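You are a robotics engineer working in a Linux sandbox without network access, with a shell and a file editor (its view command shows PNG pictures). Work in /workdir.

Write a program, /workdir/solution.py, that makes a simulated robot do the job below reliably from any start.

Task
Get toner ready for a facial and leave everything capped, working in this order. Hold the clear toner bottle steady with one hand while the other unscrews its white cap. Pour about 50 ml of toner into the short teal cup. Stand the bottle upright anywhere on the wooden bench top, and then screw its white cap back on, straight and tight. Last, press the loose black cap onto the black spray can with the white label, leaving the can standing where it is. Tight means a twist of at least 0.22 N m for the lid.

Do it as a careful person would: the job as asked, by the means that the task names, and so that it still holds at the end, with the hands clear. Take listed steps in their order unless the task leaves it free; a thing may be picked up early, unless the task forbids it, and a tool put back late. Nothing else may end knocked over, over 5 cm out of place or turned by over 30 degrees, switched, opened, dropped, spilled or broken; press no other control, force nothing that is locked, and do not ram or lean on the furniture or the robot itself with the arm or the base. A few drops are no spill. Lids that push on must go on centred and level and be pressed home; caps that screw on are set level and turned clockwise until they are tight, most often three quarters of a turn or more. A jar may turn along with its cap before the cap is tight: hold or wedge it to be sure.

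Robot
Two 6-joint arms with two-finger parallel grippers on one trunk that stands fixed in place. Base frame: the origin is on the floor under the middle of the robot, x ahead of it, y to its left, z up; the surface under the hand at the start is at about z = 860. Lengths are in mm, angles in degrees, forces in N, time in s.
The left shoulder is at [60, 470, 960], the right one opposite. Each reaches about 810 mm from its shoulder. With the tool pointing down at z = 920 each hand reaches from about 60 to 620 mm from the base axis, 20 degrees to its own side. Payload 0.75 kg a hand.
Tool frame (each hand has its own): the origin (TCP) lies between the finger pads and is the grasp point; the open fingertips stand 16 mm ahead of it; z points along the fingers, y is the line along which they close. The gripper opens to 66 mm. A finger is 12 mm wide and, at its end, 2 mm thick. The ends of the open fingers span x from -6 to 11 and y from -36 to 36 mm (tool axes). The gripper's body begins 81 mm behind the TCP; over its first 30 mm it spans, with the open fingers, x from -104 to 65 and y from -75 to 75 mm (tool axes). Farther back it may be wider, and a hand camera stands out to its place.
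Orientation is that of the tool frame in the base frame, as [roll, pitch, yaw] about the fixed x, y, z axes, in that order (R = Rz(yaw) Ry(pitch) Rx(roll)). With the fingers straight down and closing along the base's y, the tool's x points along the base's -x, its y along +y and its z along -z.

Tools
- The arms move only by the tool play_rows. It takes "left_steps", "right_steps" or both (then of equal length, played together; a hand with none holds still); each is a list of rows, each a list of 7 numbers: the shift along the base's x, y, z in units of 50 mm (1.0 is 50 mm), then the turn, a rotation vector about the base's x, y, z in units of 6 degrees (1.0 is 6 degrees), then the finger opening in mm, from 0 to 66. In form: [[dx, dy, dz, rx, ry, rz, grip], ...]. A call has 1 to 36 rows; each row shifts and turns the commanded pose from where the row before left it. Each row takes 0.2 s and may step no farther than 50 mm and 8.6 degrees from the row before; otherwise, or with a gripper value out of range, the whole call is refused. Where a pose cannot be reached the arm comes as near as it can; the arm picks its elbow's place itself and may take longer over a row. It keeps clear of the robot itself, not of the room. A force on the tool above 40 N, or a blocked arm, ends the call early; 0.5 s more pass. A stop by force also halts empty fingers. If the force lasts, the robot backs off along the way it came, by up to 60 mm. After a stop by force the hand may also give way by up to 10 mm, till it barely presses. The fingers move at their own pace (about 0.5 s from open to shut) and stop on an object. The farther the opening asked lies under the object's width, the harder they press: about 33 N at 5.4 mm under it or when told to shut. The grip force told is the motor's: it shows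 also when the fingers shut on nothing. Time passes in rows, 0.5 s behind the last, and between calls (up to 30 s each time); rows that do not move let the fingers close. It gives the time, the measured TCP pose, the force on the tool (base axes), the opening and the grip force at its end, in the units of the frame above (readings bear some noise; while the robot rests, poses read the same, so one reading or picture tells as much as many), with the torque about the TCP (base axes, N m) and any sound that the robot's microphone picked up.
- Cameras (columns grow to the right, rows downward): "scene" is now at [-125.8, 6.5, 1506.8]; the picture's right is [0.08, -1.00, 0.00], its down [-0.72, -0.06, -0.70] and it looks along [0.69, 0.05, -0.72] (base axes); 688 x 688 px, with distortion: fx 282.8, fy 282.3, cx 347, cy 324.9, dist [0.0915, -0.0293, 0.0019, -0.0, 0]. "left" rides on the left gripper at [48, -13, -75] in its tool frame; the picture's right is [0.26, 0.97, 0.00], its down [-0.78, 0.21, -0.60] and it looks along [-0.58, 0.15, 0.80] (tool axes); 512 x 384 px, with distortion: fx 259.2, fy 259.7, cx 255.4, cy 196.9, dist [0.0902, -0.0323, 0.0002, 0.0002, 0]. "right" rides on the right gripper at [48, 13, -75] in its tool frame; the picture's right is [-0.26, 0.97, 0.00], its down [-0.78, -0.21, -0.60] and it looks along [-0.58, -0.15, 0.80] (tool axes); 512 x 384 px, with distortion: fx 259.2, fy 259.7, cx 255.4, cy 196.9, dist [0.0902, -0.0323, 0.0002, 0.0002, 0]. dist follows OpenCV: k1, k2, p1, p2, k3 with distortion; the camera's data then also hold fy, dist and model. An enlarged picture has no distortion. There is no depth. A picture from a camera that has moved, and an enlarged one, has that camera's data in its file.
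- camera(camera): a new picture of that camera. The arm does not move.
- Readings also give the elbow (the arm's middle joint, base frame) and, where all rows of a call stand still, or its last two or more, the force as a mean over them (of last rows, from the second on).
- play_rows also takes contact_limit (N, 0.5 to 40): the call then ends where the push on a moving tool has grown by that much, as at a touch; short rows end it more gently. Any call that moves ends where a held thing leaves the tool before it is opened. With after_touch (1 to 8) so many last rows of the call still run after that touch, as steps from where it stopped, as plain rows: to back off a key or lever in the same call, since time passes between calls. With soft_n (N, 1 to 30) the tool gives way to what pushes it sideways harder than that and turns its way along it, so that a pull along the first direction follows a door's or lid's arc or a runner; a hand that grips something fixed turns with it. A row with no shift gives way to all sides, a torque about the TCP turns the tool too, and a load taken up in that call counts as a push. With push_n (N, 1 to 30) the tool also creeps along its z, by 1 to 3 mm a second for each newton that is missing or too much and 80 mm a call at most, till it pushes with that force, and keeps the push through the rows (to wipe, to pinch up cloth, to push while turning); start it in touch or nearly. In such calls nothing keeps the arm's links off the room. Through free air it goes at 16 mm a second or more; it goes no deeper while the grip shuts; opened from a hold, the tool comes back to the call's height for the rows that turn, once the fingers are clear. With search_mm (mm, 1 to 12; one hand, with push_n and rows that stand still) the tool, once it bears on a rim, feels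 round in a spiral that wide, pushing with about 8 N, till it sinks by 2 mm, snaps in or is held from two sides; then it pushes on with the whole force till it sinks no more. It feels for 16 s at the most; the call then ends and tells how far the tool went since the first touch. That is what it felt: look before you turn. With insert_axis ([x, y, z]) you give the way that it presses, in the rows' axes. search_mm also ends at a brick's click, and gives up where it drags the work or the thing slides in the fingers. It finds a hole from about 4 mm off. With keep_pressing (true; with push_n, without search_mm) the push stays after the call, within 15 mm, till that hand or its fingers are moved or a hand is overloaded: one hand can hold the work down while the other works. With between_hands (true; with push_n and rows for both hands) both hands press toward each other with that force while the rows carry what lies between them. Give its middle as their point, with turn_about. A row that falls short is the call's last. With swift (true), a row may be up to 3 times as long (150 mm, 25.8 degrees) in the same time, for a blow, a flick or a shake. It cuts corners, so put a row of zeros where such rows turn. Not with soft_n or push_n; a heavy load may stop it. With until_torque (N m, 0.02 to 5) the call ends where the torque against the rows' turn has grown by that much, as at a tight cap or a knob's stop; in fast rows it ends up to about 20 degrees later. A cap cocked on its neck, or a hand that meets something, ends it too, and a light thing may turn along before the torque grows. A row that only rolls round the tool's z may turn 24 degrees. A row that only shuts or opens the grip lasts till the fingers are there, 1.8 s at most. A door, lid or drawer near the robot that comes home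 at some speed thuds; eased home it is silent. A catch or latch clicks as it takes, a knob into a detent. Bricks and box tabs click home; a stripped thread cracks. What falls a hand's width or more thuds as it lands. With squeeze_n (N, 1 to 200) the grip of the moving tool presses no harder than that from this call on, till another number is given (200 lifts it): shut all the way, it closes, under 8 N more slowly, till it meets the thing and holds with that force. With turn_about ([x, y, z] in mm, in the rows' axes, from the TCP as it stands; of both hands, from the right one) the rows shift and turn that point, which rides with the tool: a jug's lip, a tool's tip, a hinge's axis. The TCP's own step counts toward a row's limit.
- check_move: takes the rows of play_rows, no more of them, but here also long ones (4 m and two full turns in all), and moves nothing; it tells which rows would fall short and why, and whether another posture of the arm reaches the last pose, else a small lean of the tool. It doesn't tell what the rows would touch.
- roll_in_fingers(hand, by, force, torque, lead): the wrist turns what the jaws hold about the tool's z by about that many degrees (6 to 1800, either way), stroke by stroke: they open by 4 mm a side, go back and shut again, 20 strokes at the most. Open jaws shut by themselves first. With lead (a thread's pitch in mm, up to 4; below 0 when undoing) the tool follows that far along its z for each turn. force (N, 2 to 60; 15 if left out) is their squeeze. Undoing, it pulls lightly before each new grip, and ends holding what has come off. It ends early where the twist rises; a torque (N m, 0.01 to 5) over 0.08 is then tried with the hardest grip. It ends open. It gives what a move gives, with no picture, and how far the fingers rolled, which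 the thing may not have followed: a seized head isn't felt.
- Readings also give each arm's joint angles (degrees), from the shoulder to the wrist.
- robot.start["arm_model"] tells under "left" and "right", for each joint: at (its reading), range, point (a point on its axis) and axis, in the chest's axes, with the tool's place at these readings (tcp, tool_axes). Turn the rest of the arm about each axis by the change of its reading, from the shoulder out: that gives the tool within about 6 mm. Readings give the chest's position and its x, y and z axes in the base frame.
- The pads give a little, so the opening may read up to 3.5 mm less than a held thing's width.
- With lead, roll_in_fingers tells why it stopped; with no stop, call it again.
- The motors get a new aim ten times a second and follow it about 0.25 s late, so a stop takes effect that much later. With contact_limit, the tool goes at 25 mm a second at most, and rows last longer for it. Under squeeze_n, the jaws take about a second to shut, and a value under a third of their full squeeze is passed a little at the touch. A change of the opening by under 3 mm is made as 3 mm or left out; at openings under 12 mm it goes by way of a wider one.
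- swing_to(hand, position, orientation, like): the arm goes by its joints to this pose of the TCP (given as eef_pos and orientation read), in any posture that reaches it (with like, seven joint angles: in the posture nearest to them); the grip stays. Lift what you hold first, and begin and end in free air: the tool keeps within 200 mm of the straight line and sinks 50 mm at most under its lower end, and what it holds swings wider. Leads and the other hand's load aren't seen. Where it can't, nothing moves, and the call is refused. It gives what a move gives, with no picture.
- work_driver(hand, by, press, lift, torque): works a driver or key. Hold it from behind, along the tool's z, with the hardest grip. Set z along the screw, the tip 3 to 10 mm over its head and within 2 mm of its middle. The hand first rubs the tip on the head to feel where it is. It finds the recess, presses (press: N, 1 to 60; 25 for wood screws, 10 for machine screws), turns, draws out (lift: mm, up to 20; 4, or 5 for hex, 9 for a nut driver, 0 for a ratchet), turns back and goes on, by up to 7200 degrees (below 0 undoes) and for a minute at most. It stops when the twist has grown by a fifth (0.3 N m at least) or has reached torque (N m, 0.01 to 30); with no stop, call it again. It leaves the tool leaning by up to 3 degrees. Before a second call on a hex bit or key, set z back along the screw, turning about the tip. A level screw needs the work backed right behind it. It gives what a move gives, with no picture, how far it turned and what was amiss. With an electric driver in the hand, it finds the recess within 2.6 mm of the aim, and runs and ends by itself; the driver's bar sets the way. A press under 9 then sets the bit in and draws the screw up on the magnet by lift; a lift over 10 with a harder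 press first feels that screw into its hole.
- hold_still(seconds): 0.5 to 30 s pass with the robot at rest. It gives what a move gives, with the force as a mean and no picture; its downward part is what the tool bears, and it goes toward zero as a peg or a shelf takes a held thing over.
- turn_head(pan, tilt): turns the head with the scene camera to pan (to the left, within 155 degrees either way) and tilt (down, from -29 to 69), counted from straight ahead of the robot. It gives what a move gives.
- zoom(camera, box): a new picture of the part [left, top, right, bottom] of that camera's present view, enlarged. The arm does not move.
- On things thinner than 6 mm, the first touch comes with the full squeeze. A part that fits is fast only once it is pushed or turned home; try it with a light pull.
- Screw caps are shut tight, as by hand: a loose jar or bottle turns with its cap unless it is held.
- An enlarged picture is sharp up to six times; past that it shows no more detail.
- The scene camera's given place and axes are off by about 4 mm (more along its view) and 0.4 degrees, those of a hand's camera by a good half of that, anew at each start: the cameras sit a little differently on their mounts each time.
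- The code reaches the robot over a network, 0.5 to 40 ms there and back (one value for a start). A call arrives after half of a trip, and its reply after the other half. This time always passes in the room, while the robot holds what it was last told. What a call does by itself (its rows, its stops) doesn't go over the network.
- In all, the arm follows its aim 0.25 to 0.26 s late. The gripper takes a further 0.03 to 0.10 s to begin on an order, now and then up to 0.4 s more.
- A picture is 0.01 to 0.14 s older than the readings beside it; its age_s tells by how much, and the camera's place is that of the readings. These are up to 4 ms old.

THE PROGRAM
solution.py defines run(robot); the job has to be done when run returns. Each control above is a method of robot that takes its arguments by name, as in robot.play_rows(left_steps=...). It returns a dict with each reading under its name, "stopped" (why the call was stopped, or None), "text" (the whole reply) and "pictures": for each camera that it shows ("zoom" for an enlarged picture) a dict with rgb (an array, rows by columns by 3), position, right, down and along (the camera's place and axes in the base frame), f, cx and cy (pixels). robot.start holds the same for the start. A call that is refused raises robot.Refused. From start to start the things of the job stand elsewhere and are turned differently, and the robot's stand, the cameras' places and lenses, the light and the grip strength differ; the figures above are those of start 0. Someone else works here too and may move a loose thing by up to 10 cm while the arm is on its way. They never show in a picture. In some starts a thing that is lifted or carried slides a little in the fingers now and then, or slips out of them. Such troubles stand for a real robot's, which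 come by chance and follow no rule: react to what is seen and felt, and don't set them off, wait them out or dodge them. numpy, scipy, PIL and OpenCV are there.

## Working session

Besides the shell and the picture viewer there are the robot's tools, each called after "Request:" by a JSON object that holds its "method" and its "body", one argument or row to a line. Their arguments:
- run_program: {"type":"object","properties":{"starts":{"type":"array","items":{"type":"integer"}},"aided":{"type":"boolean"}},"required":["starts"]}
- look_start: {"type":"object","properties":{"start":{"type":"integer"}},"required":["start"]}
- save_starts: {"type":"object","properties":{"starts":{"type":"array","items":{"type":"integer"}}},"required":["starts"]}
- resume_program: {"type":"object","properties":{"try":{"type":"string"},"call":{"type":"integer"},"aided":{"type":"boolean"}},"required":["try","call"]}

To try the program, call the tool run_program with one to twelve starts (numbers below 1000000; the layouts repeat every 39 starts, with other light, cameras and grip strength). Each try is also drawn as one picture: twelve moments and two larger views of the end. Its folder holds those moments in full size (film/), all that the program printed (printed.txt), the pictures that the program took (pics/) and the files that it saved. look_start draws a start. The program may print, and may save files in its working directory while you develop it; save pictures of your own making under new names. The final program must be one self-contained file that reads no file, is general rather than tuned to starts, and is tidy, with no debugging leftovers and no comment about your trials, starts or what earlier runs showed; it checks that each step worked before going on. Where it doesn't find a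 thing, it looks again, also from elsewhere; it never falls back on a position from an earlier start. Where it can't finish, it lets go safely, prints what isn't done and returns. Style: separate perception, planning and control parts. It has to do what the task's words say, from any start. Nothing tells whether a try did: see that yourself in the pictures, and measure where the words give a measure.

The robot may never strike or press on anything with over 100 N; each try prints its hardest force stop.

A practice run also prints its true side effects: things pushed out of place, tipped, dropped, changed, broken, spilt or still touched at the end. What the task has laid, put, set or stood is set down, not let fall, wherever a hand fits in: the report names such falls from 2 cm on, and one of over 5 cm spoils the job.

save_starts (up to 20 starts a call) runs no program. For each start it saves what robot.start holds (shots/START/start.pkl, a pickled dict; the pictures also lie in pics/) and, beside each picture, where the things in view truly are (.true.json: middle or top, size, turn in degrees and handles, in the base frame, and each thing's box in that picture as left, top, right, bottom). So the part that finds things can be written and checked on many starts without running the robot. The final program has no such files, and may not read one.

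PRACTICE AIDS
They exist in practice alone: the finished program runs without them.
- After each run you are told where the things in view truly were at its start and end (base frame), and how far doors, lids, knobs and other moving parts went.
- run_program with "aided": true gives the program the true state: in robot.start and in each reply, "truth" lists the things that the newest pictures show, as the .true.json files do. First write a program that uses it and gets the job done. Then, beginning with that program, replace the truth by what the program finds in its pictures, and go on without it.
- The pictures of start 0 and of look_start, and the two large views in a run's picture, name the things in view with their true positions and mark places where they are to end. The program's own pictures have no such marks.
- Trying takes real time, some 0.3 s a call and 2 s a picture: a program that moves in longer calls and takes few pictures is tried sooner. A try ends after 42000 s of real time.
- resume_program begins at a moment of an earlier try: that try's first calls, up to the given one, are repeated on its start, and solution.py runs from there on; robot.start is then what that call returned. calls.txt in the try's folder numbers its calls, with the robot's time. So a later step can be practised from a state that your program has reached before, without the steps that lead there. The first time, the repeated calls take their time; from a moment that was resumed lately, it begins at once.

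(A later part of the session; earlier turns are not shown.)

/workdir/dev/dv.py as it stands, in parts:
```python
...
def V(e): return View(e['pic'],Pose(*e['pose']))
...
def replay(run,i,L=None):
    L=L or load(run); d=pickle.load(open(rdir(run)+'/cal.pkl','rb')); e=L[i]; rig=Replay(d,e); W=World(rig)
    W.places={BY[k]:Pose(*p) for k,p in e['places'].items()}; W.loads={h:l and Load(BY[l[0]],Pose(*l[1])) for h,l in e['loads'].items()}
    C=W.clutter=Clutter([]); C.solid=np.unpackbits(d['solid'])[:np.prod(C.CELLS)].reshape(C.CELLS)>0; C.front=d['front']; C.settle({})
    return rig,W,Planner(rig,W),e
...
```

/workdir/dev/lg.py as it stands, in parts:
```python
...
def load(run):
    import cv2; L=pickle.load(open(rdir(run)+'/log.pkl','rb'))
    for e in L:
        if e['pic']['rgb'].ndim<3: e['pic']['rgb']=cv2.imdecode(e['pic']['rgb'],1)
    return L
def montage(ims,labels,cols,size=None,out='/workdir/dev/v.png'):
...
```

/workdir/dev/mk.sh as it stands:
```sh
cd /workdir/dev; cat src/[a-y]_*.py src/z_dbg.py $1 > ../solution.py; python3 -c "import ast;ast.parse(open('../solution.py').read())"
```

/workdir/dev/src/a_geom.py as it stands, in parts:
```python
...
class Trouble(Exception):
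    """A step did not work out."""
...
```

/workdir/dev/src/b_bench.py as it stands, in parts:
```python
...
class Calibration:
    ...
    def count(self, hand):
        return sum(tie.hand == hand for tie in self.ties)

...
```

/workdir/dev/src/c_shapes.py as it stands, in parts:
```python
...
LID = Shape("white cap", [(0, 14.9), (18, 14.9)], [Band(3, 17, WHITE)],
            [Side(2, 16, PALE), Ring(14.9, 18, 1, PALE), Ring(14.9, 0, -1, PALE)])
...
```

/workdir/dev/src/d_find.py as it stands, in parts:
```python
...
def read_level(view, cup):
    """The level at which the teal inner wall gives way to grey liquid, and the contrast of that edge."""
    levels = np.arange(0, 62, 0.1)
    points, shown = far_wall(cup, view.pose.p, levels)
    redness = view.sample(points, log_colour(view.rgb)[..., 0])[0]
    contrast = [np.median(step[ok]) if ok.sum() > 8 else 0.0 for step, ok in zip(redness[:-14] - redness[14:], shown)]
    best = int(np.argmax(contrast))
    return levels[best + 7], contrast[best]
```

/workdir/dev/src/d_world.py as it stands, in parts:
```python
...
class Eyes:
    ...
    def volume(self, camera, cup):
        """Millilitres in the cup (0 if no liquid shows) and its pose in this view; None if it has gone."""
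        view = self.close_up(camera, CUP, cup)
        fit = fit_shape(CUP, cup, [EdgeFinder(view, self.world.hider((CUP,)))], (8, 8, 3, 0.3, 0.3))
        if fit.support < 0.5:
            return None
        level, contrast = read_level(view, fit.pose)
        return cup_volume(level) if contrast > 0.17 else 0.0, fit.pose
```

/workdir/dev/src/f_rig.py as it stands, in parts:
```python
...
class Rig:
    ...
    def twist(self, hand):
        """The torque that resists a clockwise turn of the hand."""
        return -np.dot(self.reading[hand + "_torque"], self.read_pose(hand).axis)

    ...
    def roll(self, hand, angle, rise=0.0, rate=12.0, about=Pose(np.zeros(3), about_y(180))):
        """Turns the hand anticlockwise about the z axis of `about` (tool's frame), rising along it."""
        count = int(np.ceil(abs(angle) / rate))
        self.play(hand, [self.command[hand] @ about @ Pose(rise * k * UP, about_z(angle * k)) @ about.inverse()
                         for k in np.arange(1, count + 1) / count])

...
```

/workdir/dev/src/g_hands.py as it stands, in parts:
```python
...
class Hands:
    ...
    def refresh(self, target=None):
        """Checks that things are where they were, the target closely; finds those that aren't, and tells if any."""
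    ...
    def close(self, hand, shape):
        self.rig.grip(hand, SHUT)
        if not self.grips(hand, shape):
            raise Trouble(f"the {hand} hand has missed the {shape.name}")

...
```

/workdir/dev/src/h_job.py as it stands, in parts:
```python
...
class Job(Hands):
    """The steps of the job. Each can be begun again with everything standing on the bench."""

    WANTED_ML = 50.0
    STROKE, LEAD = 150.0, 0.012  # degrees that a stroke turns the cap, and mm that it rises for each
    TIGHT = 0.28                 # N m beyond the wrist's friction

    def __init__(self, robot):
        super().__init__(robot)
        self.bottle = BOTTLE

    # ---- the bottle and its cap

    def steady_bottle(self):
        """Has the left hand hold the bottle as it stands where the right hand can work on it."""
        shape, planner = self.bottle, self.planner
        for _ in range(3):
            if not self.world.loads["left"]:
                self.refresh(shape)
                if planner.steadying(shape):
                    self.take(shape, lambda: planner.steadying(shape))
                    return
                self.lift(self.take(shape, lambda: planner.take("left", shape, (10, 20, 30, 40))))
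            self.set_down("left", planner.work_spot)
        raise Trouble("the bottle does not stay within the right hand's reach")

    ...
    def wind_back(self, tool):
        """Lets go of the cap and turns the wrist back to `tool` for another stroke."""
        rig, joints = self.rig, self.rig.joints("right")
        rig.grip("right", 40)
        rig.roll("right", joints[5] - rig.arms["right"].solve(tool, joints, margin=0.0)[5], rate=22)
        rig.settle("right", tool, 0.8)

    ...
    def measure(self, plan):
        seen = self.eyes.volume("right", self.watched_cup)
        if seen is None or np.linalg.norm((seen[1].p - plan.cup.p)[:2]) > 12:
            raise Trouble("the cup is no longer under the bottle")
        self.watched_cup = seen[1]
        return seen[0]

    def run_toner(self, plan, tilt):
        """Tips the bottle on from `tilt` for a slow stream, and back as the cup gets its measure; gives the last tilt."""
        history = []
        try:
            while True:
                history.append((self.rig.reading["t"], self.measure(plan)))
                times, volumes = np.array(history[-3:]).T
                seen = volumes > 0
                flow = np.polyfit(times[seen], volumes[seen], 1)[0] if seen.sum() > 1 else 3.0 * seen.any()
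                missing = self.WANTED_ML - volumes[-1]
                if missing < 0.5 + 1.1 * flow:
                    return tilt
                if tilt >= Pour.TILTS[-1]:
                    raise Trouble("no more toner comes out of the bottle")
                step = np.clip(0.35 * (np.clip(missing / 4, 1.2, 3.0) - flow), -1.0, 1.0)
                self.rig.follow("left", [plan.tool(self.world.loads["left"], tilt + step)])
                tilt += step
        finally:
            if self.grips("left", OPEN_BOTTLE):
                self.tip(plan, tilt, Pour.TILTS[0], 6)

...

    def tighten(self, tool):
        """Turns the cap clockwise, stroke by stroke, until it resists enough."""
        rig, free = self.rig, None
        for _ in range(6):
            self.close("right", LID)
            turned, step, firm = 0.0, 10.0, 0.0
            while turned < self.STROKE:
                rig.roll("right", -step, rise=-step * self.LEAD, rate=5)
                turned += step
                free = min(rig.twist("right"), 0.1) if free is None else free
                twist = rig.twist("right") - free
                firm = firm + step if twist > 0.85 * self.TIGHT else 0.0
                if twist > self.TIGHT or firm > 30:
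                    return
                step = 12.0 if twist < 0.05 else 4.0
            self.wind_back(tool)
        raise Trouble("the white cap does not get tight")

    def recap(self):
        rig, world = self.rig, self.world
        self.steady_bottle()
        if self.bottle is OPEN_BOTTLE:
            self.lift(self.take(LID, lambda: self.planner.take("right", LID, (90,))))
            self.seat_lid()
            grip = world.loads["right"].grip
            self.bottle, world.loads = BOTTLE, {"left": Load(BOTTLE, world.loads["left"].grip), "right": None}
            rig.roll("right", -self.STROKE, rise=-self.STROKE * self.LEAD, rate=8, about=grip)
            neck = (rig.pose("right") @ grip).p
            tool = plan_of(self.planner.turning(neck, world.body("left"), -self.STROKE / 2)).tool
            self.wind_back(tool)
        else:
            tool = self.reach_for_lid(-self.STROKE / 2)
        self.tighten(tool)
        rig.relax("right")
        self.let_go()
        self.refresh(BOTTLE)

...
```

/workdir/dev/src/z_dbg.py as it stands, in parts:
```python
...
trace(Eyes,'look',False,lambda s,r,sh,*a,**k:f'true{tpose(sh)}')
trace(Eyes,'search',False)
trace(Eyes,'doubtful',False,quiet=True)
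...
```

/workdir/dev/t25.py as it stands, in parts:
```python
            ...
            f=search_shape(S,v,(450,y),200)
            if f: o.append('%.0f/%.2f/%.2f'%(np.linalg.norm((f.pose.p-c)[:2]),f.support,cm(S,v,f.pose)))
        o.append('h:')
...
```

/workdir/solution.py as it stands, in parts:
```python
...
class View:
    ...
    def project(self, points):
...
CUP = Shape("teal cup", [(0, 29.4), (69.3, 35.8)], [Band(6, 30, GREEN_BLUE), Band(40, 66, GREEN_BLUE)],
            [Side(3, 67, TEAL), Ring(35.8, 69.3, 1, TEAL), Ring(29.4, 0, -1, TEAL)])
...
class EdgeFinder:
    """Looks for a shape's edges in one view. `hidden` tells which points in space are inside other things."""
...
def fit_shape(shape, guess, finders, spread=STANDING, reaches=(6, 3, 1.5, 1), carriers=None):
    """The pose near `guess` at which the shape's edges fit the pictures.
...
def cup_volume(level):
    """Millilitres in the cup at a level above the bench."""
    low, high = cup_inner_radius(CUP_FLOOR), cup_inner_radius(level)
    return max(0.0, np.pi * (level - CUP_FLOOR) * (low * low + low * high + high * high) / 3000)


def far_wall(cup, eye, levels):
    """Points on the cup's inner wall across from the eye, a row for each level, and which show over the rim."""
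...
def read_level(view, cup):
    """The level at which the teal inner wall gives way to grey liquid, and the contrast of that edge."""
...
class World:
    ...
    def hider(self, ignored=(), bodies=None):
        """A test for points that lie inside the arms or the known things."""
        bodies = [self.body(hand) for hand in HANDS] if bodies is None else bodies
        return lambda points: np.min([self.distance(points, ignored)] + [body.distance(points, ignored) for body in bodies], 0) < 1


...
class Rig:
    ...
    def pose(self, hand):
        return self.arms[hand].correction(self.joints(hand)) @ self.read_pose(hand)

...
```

View /workdir/runs/029_start0/film.png

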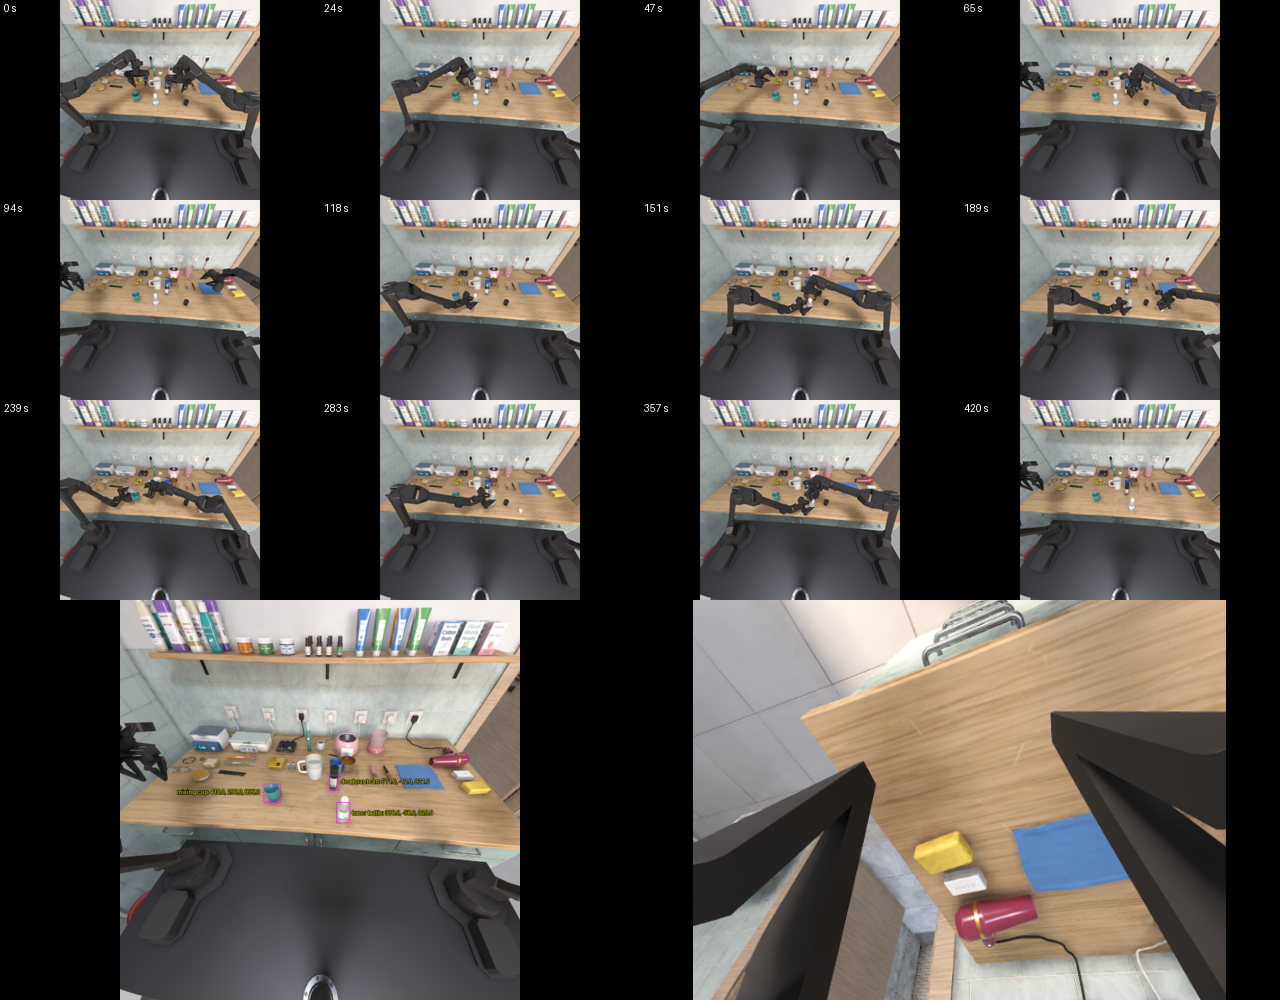

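```bash
cd /workdir/dev; cp ../solution.py first_full_solution.py; cat > t28.py <<'E'
from dv import *
import sys
run=sys.argv[1]; L=load(run); idx=[int(x) for x in sys.argv[2:]]; ims=[]; lab=[]
for i in idx:
    rig,W,pl,e=replay(run,i,L); v=V(e); f=fit_shape(CUP,W.places[CUP],[EdgeFinder(v,W.hider((CUP,)))],(8,8,3,.3,.3)); lev,c=read_level(v,f.pose)
    im=v.rgb.copy(); pts,sh=far_wall(f.pose,v.pose.p,np.array([lev]))
    for u,w in v.project(pts[0,::4]): cv2.circle(im,(int(u),int(w)),1,(255,0,0),-1)
    h,w=im.shape[:2]; ims.append(im[:,(w-h)//2:(w+h)//2]); lab.append(f'{i} l{lev:.1f} c{c:.2f} {cup_volume(lev):.0f}ml s{f.support:.2f}')
montage(ims,lab,4,300)
E
python3 t28.py 29 90 93 94 96 101 102 107 109 111 113 114 116; grep -h "lid" ../runs/01[5-8]*/dbg.txt | grep truth | tail -3 | cut -c1-200; grep -l "cw15" ../runs/*/dbg.txt
```

```text
      truth {'name': 'lid', 'centre': [319.0, -73.0, 996.0], 'yaw': -139.0, 'tilt': 0, 'foot_top_z': [987.0, 1005.0]}
      truth {'name': 'lid', 'centre': [320.0, -73.0, 996.0], 'yaw': 10.0, 'tilt': 0, 'foot_top_z': [987.0, 1005.0]}
      truth {'name': 'lid', 'centre': [320.0, -73.0, 1023.0], 'yaw': 10.0, 'tilt': 0, 'foot_top_z': [1014.0, 1032.0]}
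../runs/019_start0/dbg.txt
```

View /workdir/dev/v.png

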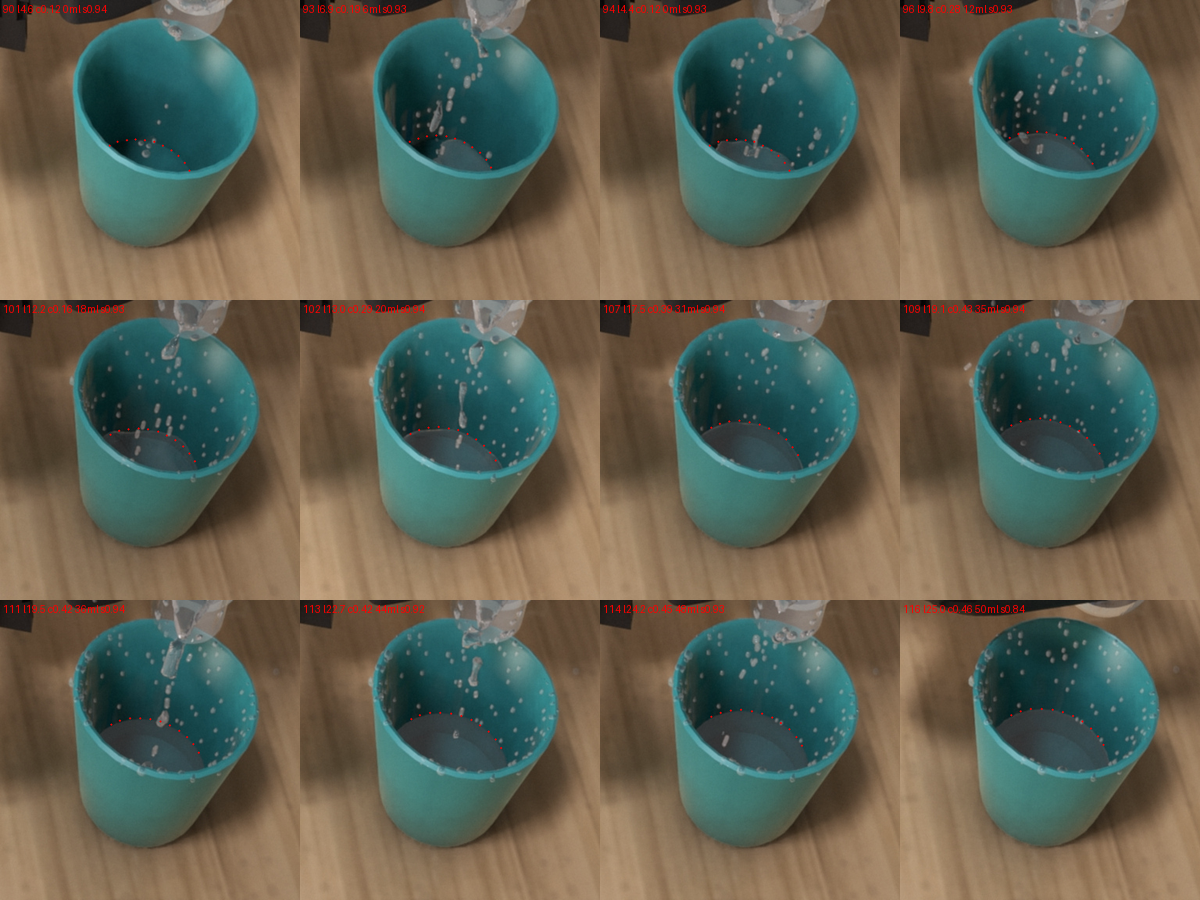

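```bash
cd /workdir; tail -22 runs/019_start0/dbg.txt | cut -c1-150; python3 - <<'E'
import json
for t in json.load(open('/workdir/shots/0/pics/000_scene.true.json'))['things']:
    if t['name'] in('lid','toner bottle'): print(t)
E
```

```text
      truth {'name': 'lid', 'centre': [316.0, -73.0, 993.0], 'yaw': 110.0, 'tilt': 1, 'foot_top_z': [984.0, 1002.0]}
24 [-0.04, 0.25, 0.26] 39.9 40.45 39.92 [0.08, -0.16, -0.2]
      truth {'name': 'toner bottle', 'centre': [318.0, -73.0, 929.0], 'yaw': -79.0, 'tilt': 1, 'foot_top_z': [860.0, 999.0]}
      truth {'name': 'lid', 'centre': [316.0, -73.0, 993.0], 'yaw': 105.0, 'tilt': 1, 'foot_top_z': [984.0, 1002.0]}
25 [0.09, 0.11, 0.33] 44.5 45.45 44.49 [0.05, -0.14, -0.24]
      truth {'name': 'toner bottle', 'centre': [318.0, -73.0, 929.0], 'yaw': -79.0, 'tilt': 1, 'foot_top_z': [860.0, 999.0]}
      truth {'name': 'lid', 'centre': [316.0, -73.0, 993.0], 'yaw': 101.0, 'tilt': 1, 'foot_top_z': [984.0, 1002.0]}
26 [0.07, 0.08, 0.4] 49.1 50.45 49.08 [-0.04, -0.1, -0.25]
      truth {'name': 'toner bottle', 'centre': [318.0, -73.0, 929.0], 'yaw': -79.0, 'tilt': 1, 'foot_top_z': [860.0, 999.0]}
      truth {'name': 'lid', 'centre': [316.0, -73.0, 993.0], 'yaw': 96.0, 'tilt': 1, 'foot_top_z': [984.0, 1002.0]}
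27 [-0.27, 0.21, 0.48] 54.1 55.45 54.1 [-0.03, -0.12, -0.33]
      truth {'name': 'toner bottle', 'centre': [318.0, -73.0, 929.0], 'yaw': -79.0, 'tilt': 1, 'foot_top_z': [860.0, 999.0]}
      truth {'name': 'lid', 'centre': [316.0, -73.0, 993.0], 'yaw': 91.0, 'tilt': 1, 'foot_top_z': [984.0, 1002.0]}
28 [0.34, -0.39, 0.45] 58.8 60.45 58.78 [0.02, -0.03, -0.38]
      truth {'name': 'toner bottle', 'centre': [317.0, -73.0, 929.0], 'yaw': -80.0, 'tilt': 1, 'foot_top_z': [860.0, 999.0]}
      truth {'name': 'lid', 'centre': [316.0, -72.0, 993.0], 'yaw': 87.0, 'tilt': 1, 'foot_top_z': [984.0, 1002.0]}
29 [0.11, -0.06, 0.16] 65.2 65.45 65.27 [-0.15, -0.2, -0.3]
      truth {'name': 'toner bottle', 'centre': [317.0, -72.0, 929.0], 'yaw': -83.0, 'tilt': 1, 'foot_top_z': [860.0, 999.0]}
      truth {'name': 'lid', 'centre': [316.0, -72.0, 993.0], 'yaw': 84.0, 'tilt': 1, 'foot_top_z': [984.0, 1002.0]}
30 [0.04, -0.05, 0.54] 68.6 70.45 68.65 [-0.15, 0.01, -0.39]
      truth {'name': 'toner bottle', 'centre': [316.0, -71.0, 929.0], 'yaw': -84.0, 'tilt': 1, 'foot_top_z': [860.0, 999.0]}
      truth {'name': 'lid', 'centre': [315.0, -71.0, 993.0], 'yaw': 82.0, 'tilt': 1, 'foot_top_z': [983.0, 1002.0]}
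{'name': 'toner bottle', 'centre': [351.0, 89.0, 929.0], 'size': [50.0, 50.0, 138.0], 'yaw': -66.0, 'tilt': 0, 'foot_top_z': [860.0, 998.0], 'box': [318, 331, 339, 366]}
{'name': 'lid', 'centre': [351.0, 89.0, 992.0], 'size': [30.0, 30.0, 18.0], 'yaw': -66.0, 'tilt': 0, 'foot_top_z': [983.0, 1001.0], 'box': [321, 322, 334, 334]}
```

```bash
cd /workdir/dev; python3 - <<'E'
p='src/d_find.py'; s=open(p).read()
a=s.index("    contrast = [np.median"); 
s=s[:a]+'''
    def contrast(gap):
        return [np.median(step[ok]) if ok.sum() > 8 else 0.0 for step, ok in zip(redness[:-gap] - redness[gap:], shown)]

    coarse = np.r_[np.zeros(15), contrast(30), np.zeros(15)]
    fine = np.r_[np.zeros(7), contrast(14), np.zeros(7)]
    best = int(np.argmax(coarse + fine))
    return levels[best], max(coarse[best], fine[best])


'''
open(p,'w').write(s)
p='src/h_job.py'; s=open(p).read()
s=s.replace('''                self.refresh(shape)
                if planner.steadying''','''                if planner.steadying''')
s=s.replace('''                history.append((self.rig.reading["t"], self.measure(plan)))
                times, volumes = np.array(history[-3:]).T
                seen = volumes > 0
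                flow = np.polyfit(times[seen], volumes[seen], 1)[0] if seen.sum() > 1 else 3.0 * seen.any()
                missing = self.WANTED_ML - volumes[-1]
''','''                volume = self.measure(plan)
                if volume > 0:
                    history.append((self.rig.reading["t"], volume))
                elif history and history[-1][1] > 20:
                    raise Trouble("the toner's level is lost from view")
                flow = np.polyfit(*np.transpose(history[-3:]), 1)[0] if len(history) > 1 else 3.0 * (volume > 0)
                missing = self.WANTED_ML - volume
''')
a=s.index("    def tighten"); b=s.index("    def recap")
s=s[:a]+'''    def tighten(self, tool):
        """Turns the cap clockwise, stroke by stroke, until it resists enough or the bottle turns along."""
        rig, twists = self.rig, []
        for _ in range(6):
            self.close("right", LID)
            turned, step = 0.0, 6.0
            while turned < self.STROKE:
                rig.roll("right", -step, rise=-step * self.LEAD, rate=5)
                turned += step
                twists.append(rig.twist("right") - self.WRIST_FRICTION)
                if min(twists[-2:]) > self.TIGHT and len(twists) > 1 or np.sum(np.array(twists[-12:]) > 0.8 * self.TIGHT) > 9:
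                    return
                step = 12.0 if twists[-1] < 0.05 else 3.0
            self.wind_back(tool)
        raise Trouble("the white cap does not get tight")

'''+s[b:]
s=s.replace("    TIGHT = 0.28                 # N m beyond the wrist's friction","    TIGHT, WRIST_FRICTION = 0.28, 0.06  # N m")
open(p,'w').write(s)
E
sh mk.sh e0.py; python3 t28.py 29 80 90 93 94 96 101 102 107 109 111 113 116; python3 - <<'E'
import sys; sys.argv=['','29']
from dv import *
L=load(29); o=[]
for i in range(66,117,2):
    rig,W,pl,e=replay(29,i,L); v=V(e); f=fit_shape(CUP,W.places[CUP],[EdgeFinder(v)],(8,8,3,.3,.3)); lev,c=read_level(v,f.pose); o.append('%.0f/%.2f'%(cup_volume(lev),c))
print(*o)
E
cat > sm.py <<'E'
"""short summary of a batch: python3 sm.py RUN"""
import sys,glob,re,numpy as np
for d in sorted(glob.glob(f'/workdir/runs/{int(sys.argv[1]):03d}_*'),key=lambda d:int(d.split('start')[1])):
    T=open(d+'/dbg.txt').read(); Ls=[l.strip() for l in T.split('\n')]
    m=[(float(x[0]),float(x[1])) for x in re.findall(r'measure\(.*-> ([\d.]+) t[\d.]+ tilt([\d.]+)',T)]
    tw=re.findall(r'twist\(right\) -> (\S+)',T); lh=re.findall(r'lid_height\(\) -> (\d+)',T)
    on=[t for v,t in m if v>0]; tr={x['name']:x for x in [eval(l) for l in Ls if l.startswith("{'name")]}
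    def rel(a,b):
        try: return '%s%s t%s'%((np.array(tr[a]['centre'])-tr[b]['centre'])[:2].astype(int).tolist(),tr[a]['foot_top_z'][0]-860,tr[a]['tilt'])
        except KeyError: return '?'
    print(d.split('start')[1],'ml',m and m[-1][0],'tilt',on and (round(on[0]),round(max(on))),'seat',*lh,'tw',*tw[-3:],'strokes',len(re.findall('lid_comes_off',T)),'finds',len(re.findall(r'\] find\(',T)),'snap',T.count('snap'),'lid',rel('lid','toner bottle'),'cap',rel('deodorant can cap','deodorant can'),[l for l in Ls if l.startswith('end')][0].split('[')[0])
    prev=None
    for l in Ls:
        if l.startswith('EXC'):
            k=l.split(' ',2)[2]
            if k!=prev: print('      ',l[:140])
            prev=k
        elif l.startswith('!') and 'snap' not in l: print('      ',l[:170])
        elif not l.startswith('EXC'): prev=None
E
python3 sm.py 29
```

```text
1/0.16 1/0.16 1/0.16 1/0.17 1/0.16 1/0.18 1/0.16 1/0.14 1/0.15 1/0.18 1/0.17 0/0.14 0/0.17 1/0.19 0/0.22 15/0.49 14/0.55 18/0.45 20/0.44 28/0.53 31/0.54 35/0.69 35/0.67 40/0.65 48/0.68 50/0.71
0 ml 48.32 tilt (85, 90) seat 130 126 tw 0.24 0.29 0.40 strokes 1 finds 0 snap 1 lid [0, 0]124.0 t0 cap [0, 0]90.0 t0 end 384 419.8 
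```

```bash
cd /workdir/dev; sed -i 's/if contrast > 0.17 else/if contrast > 0.28 else/' src/d_world.py; sed -i "s/^trace(Eyes,'search',False)/trace(Eyes,'search',False)\n_rl=read_level\ndef read_level(v,c):\n    r=_rl(v,c); say('level %.1f contrast %.2f'%r); return r/" src/z_dbg.py; sh mk.sh e0.py
```

```text
(no output)
```

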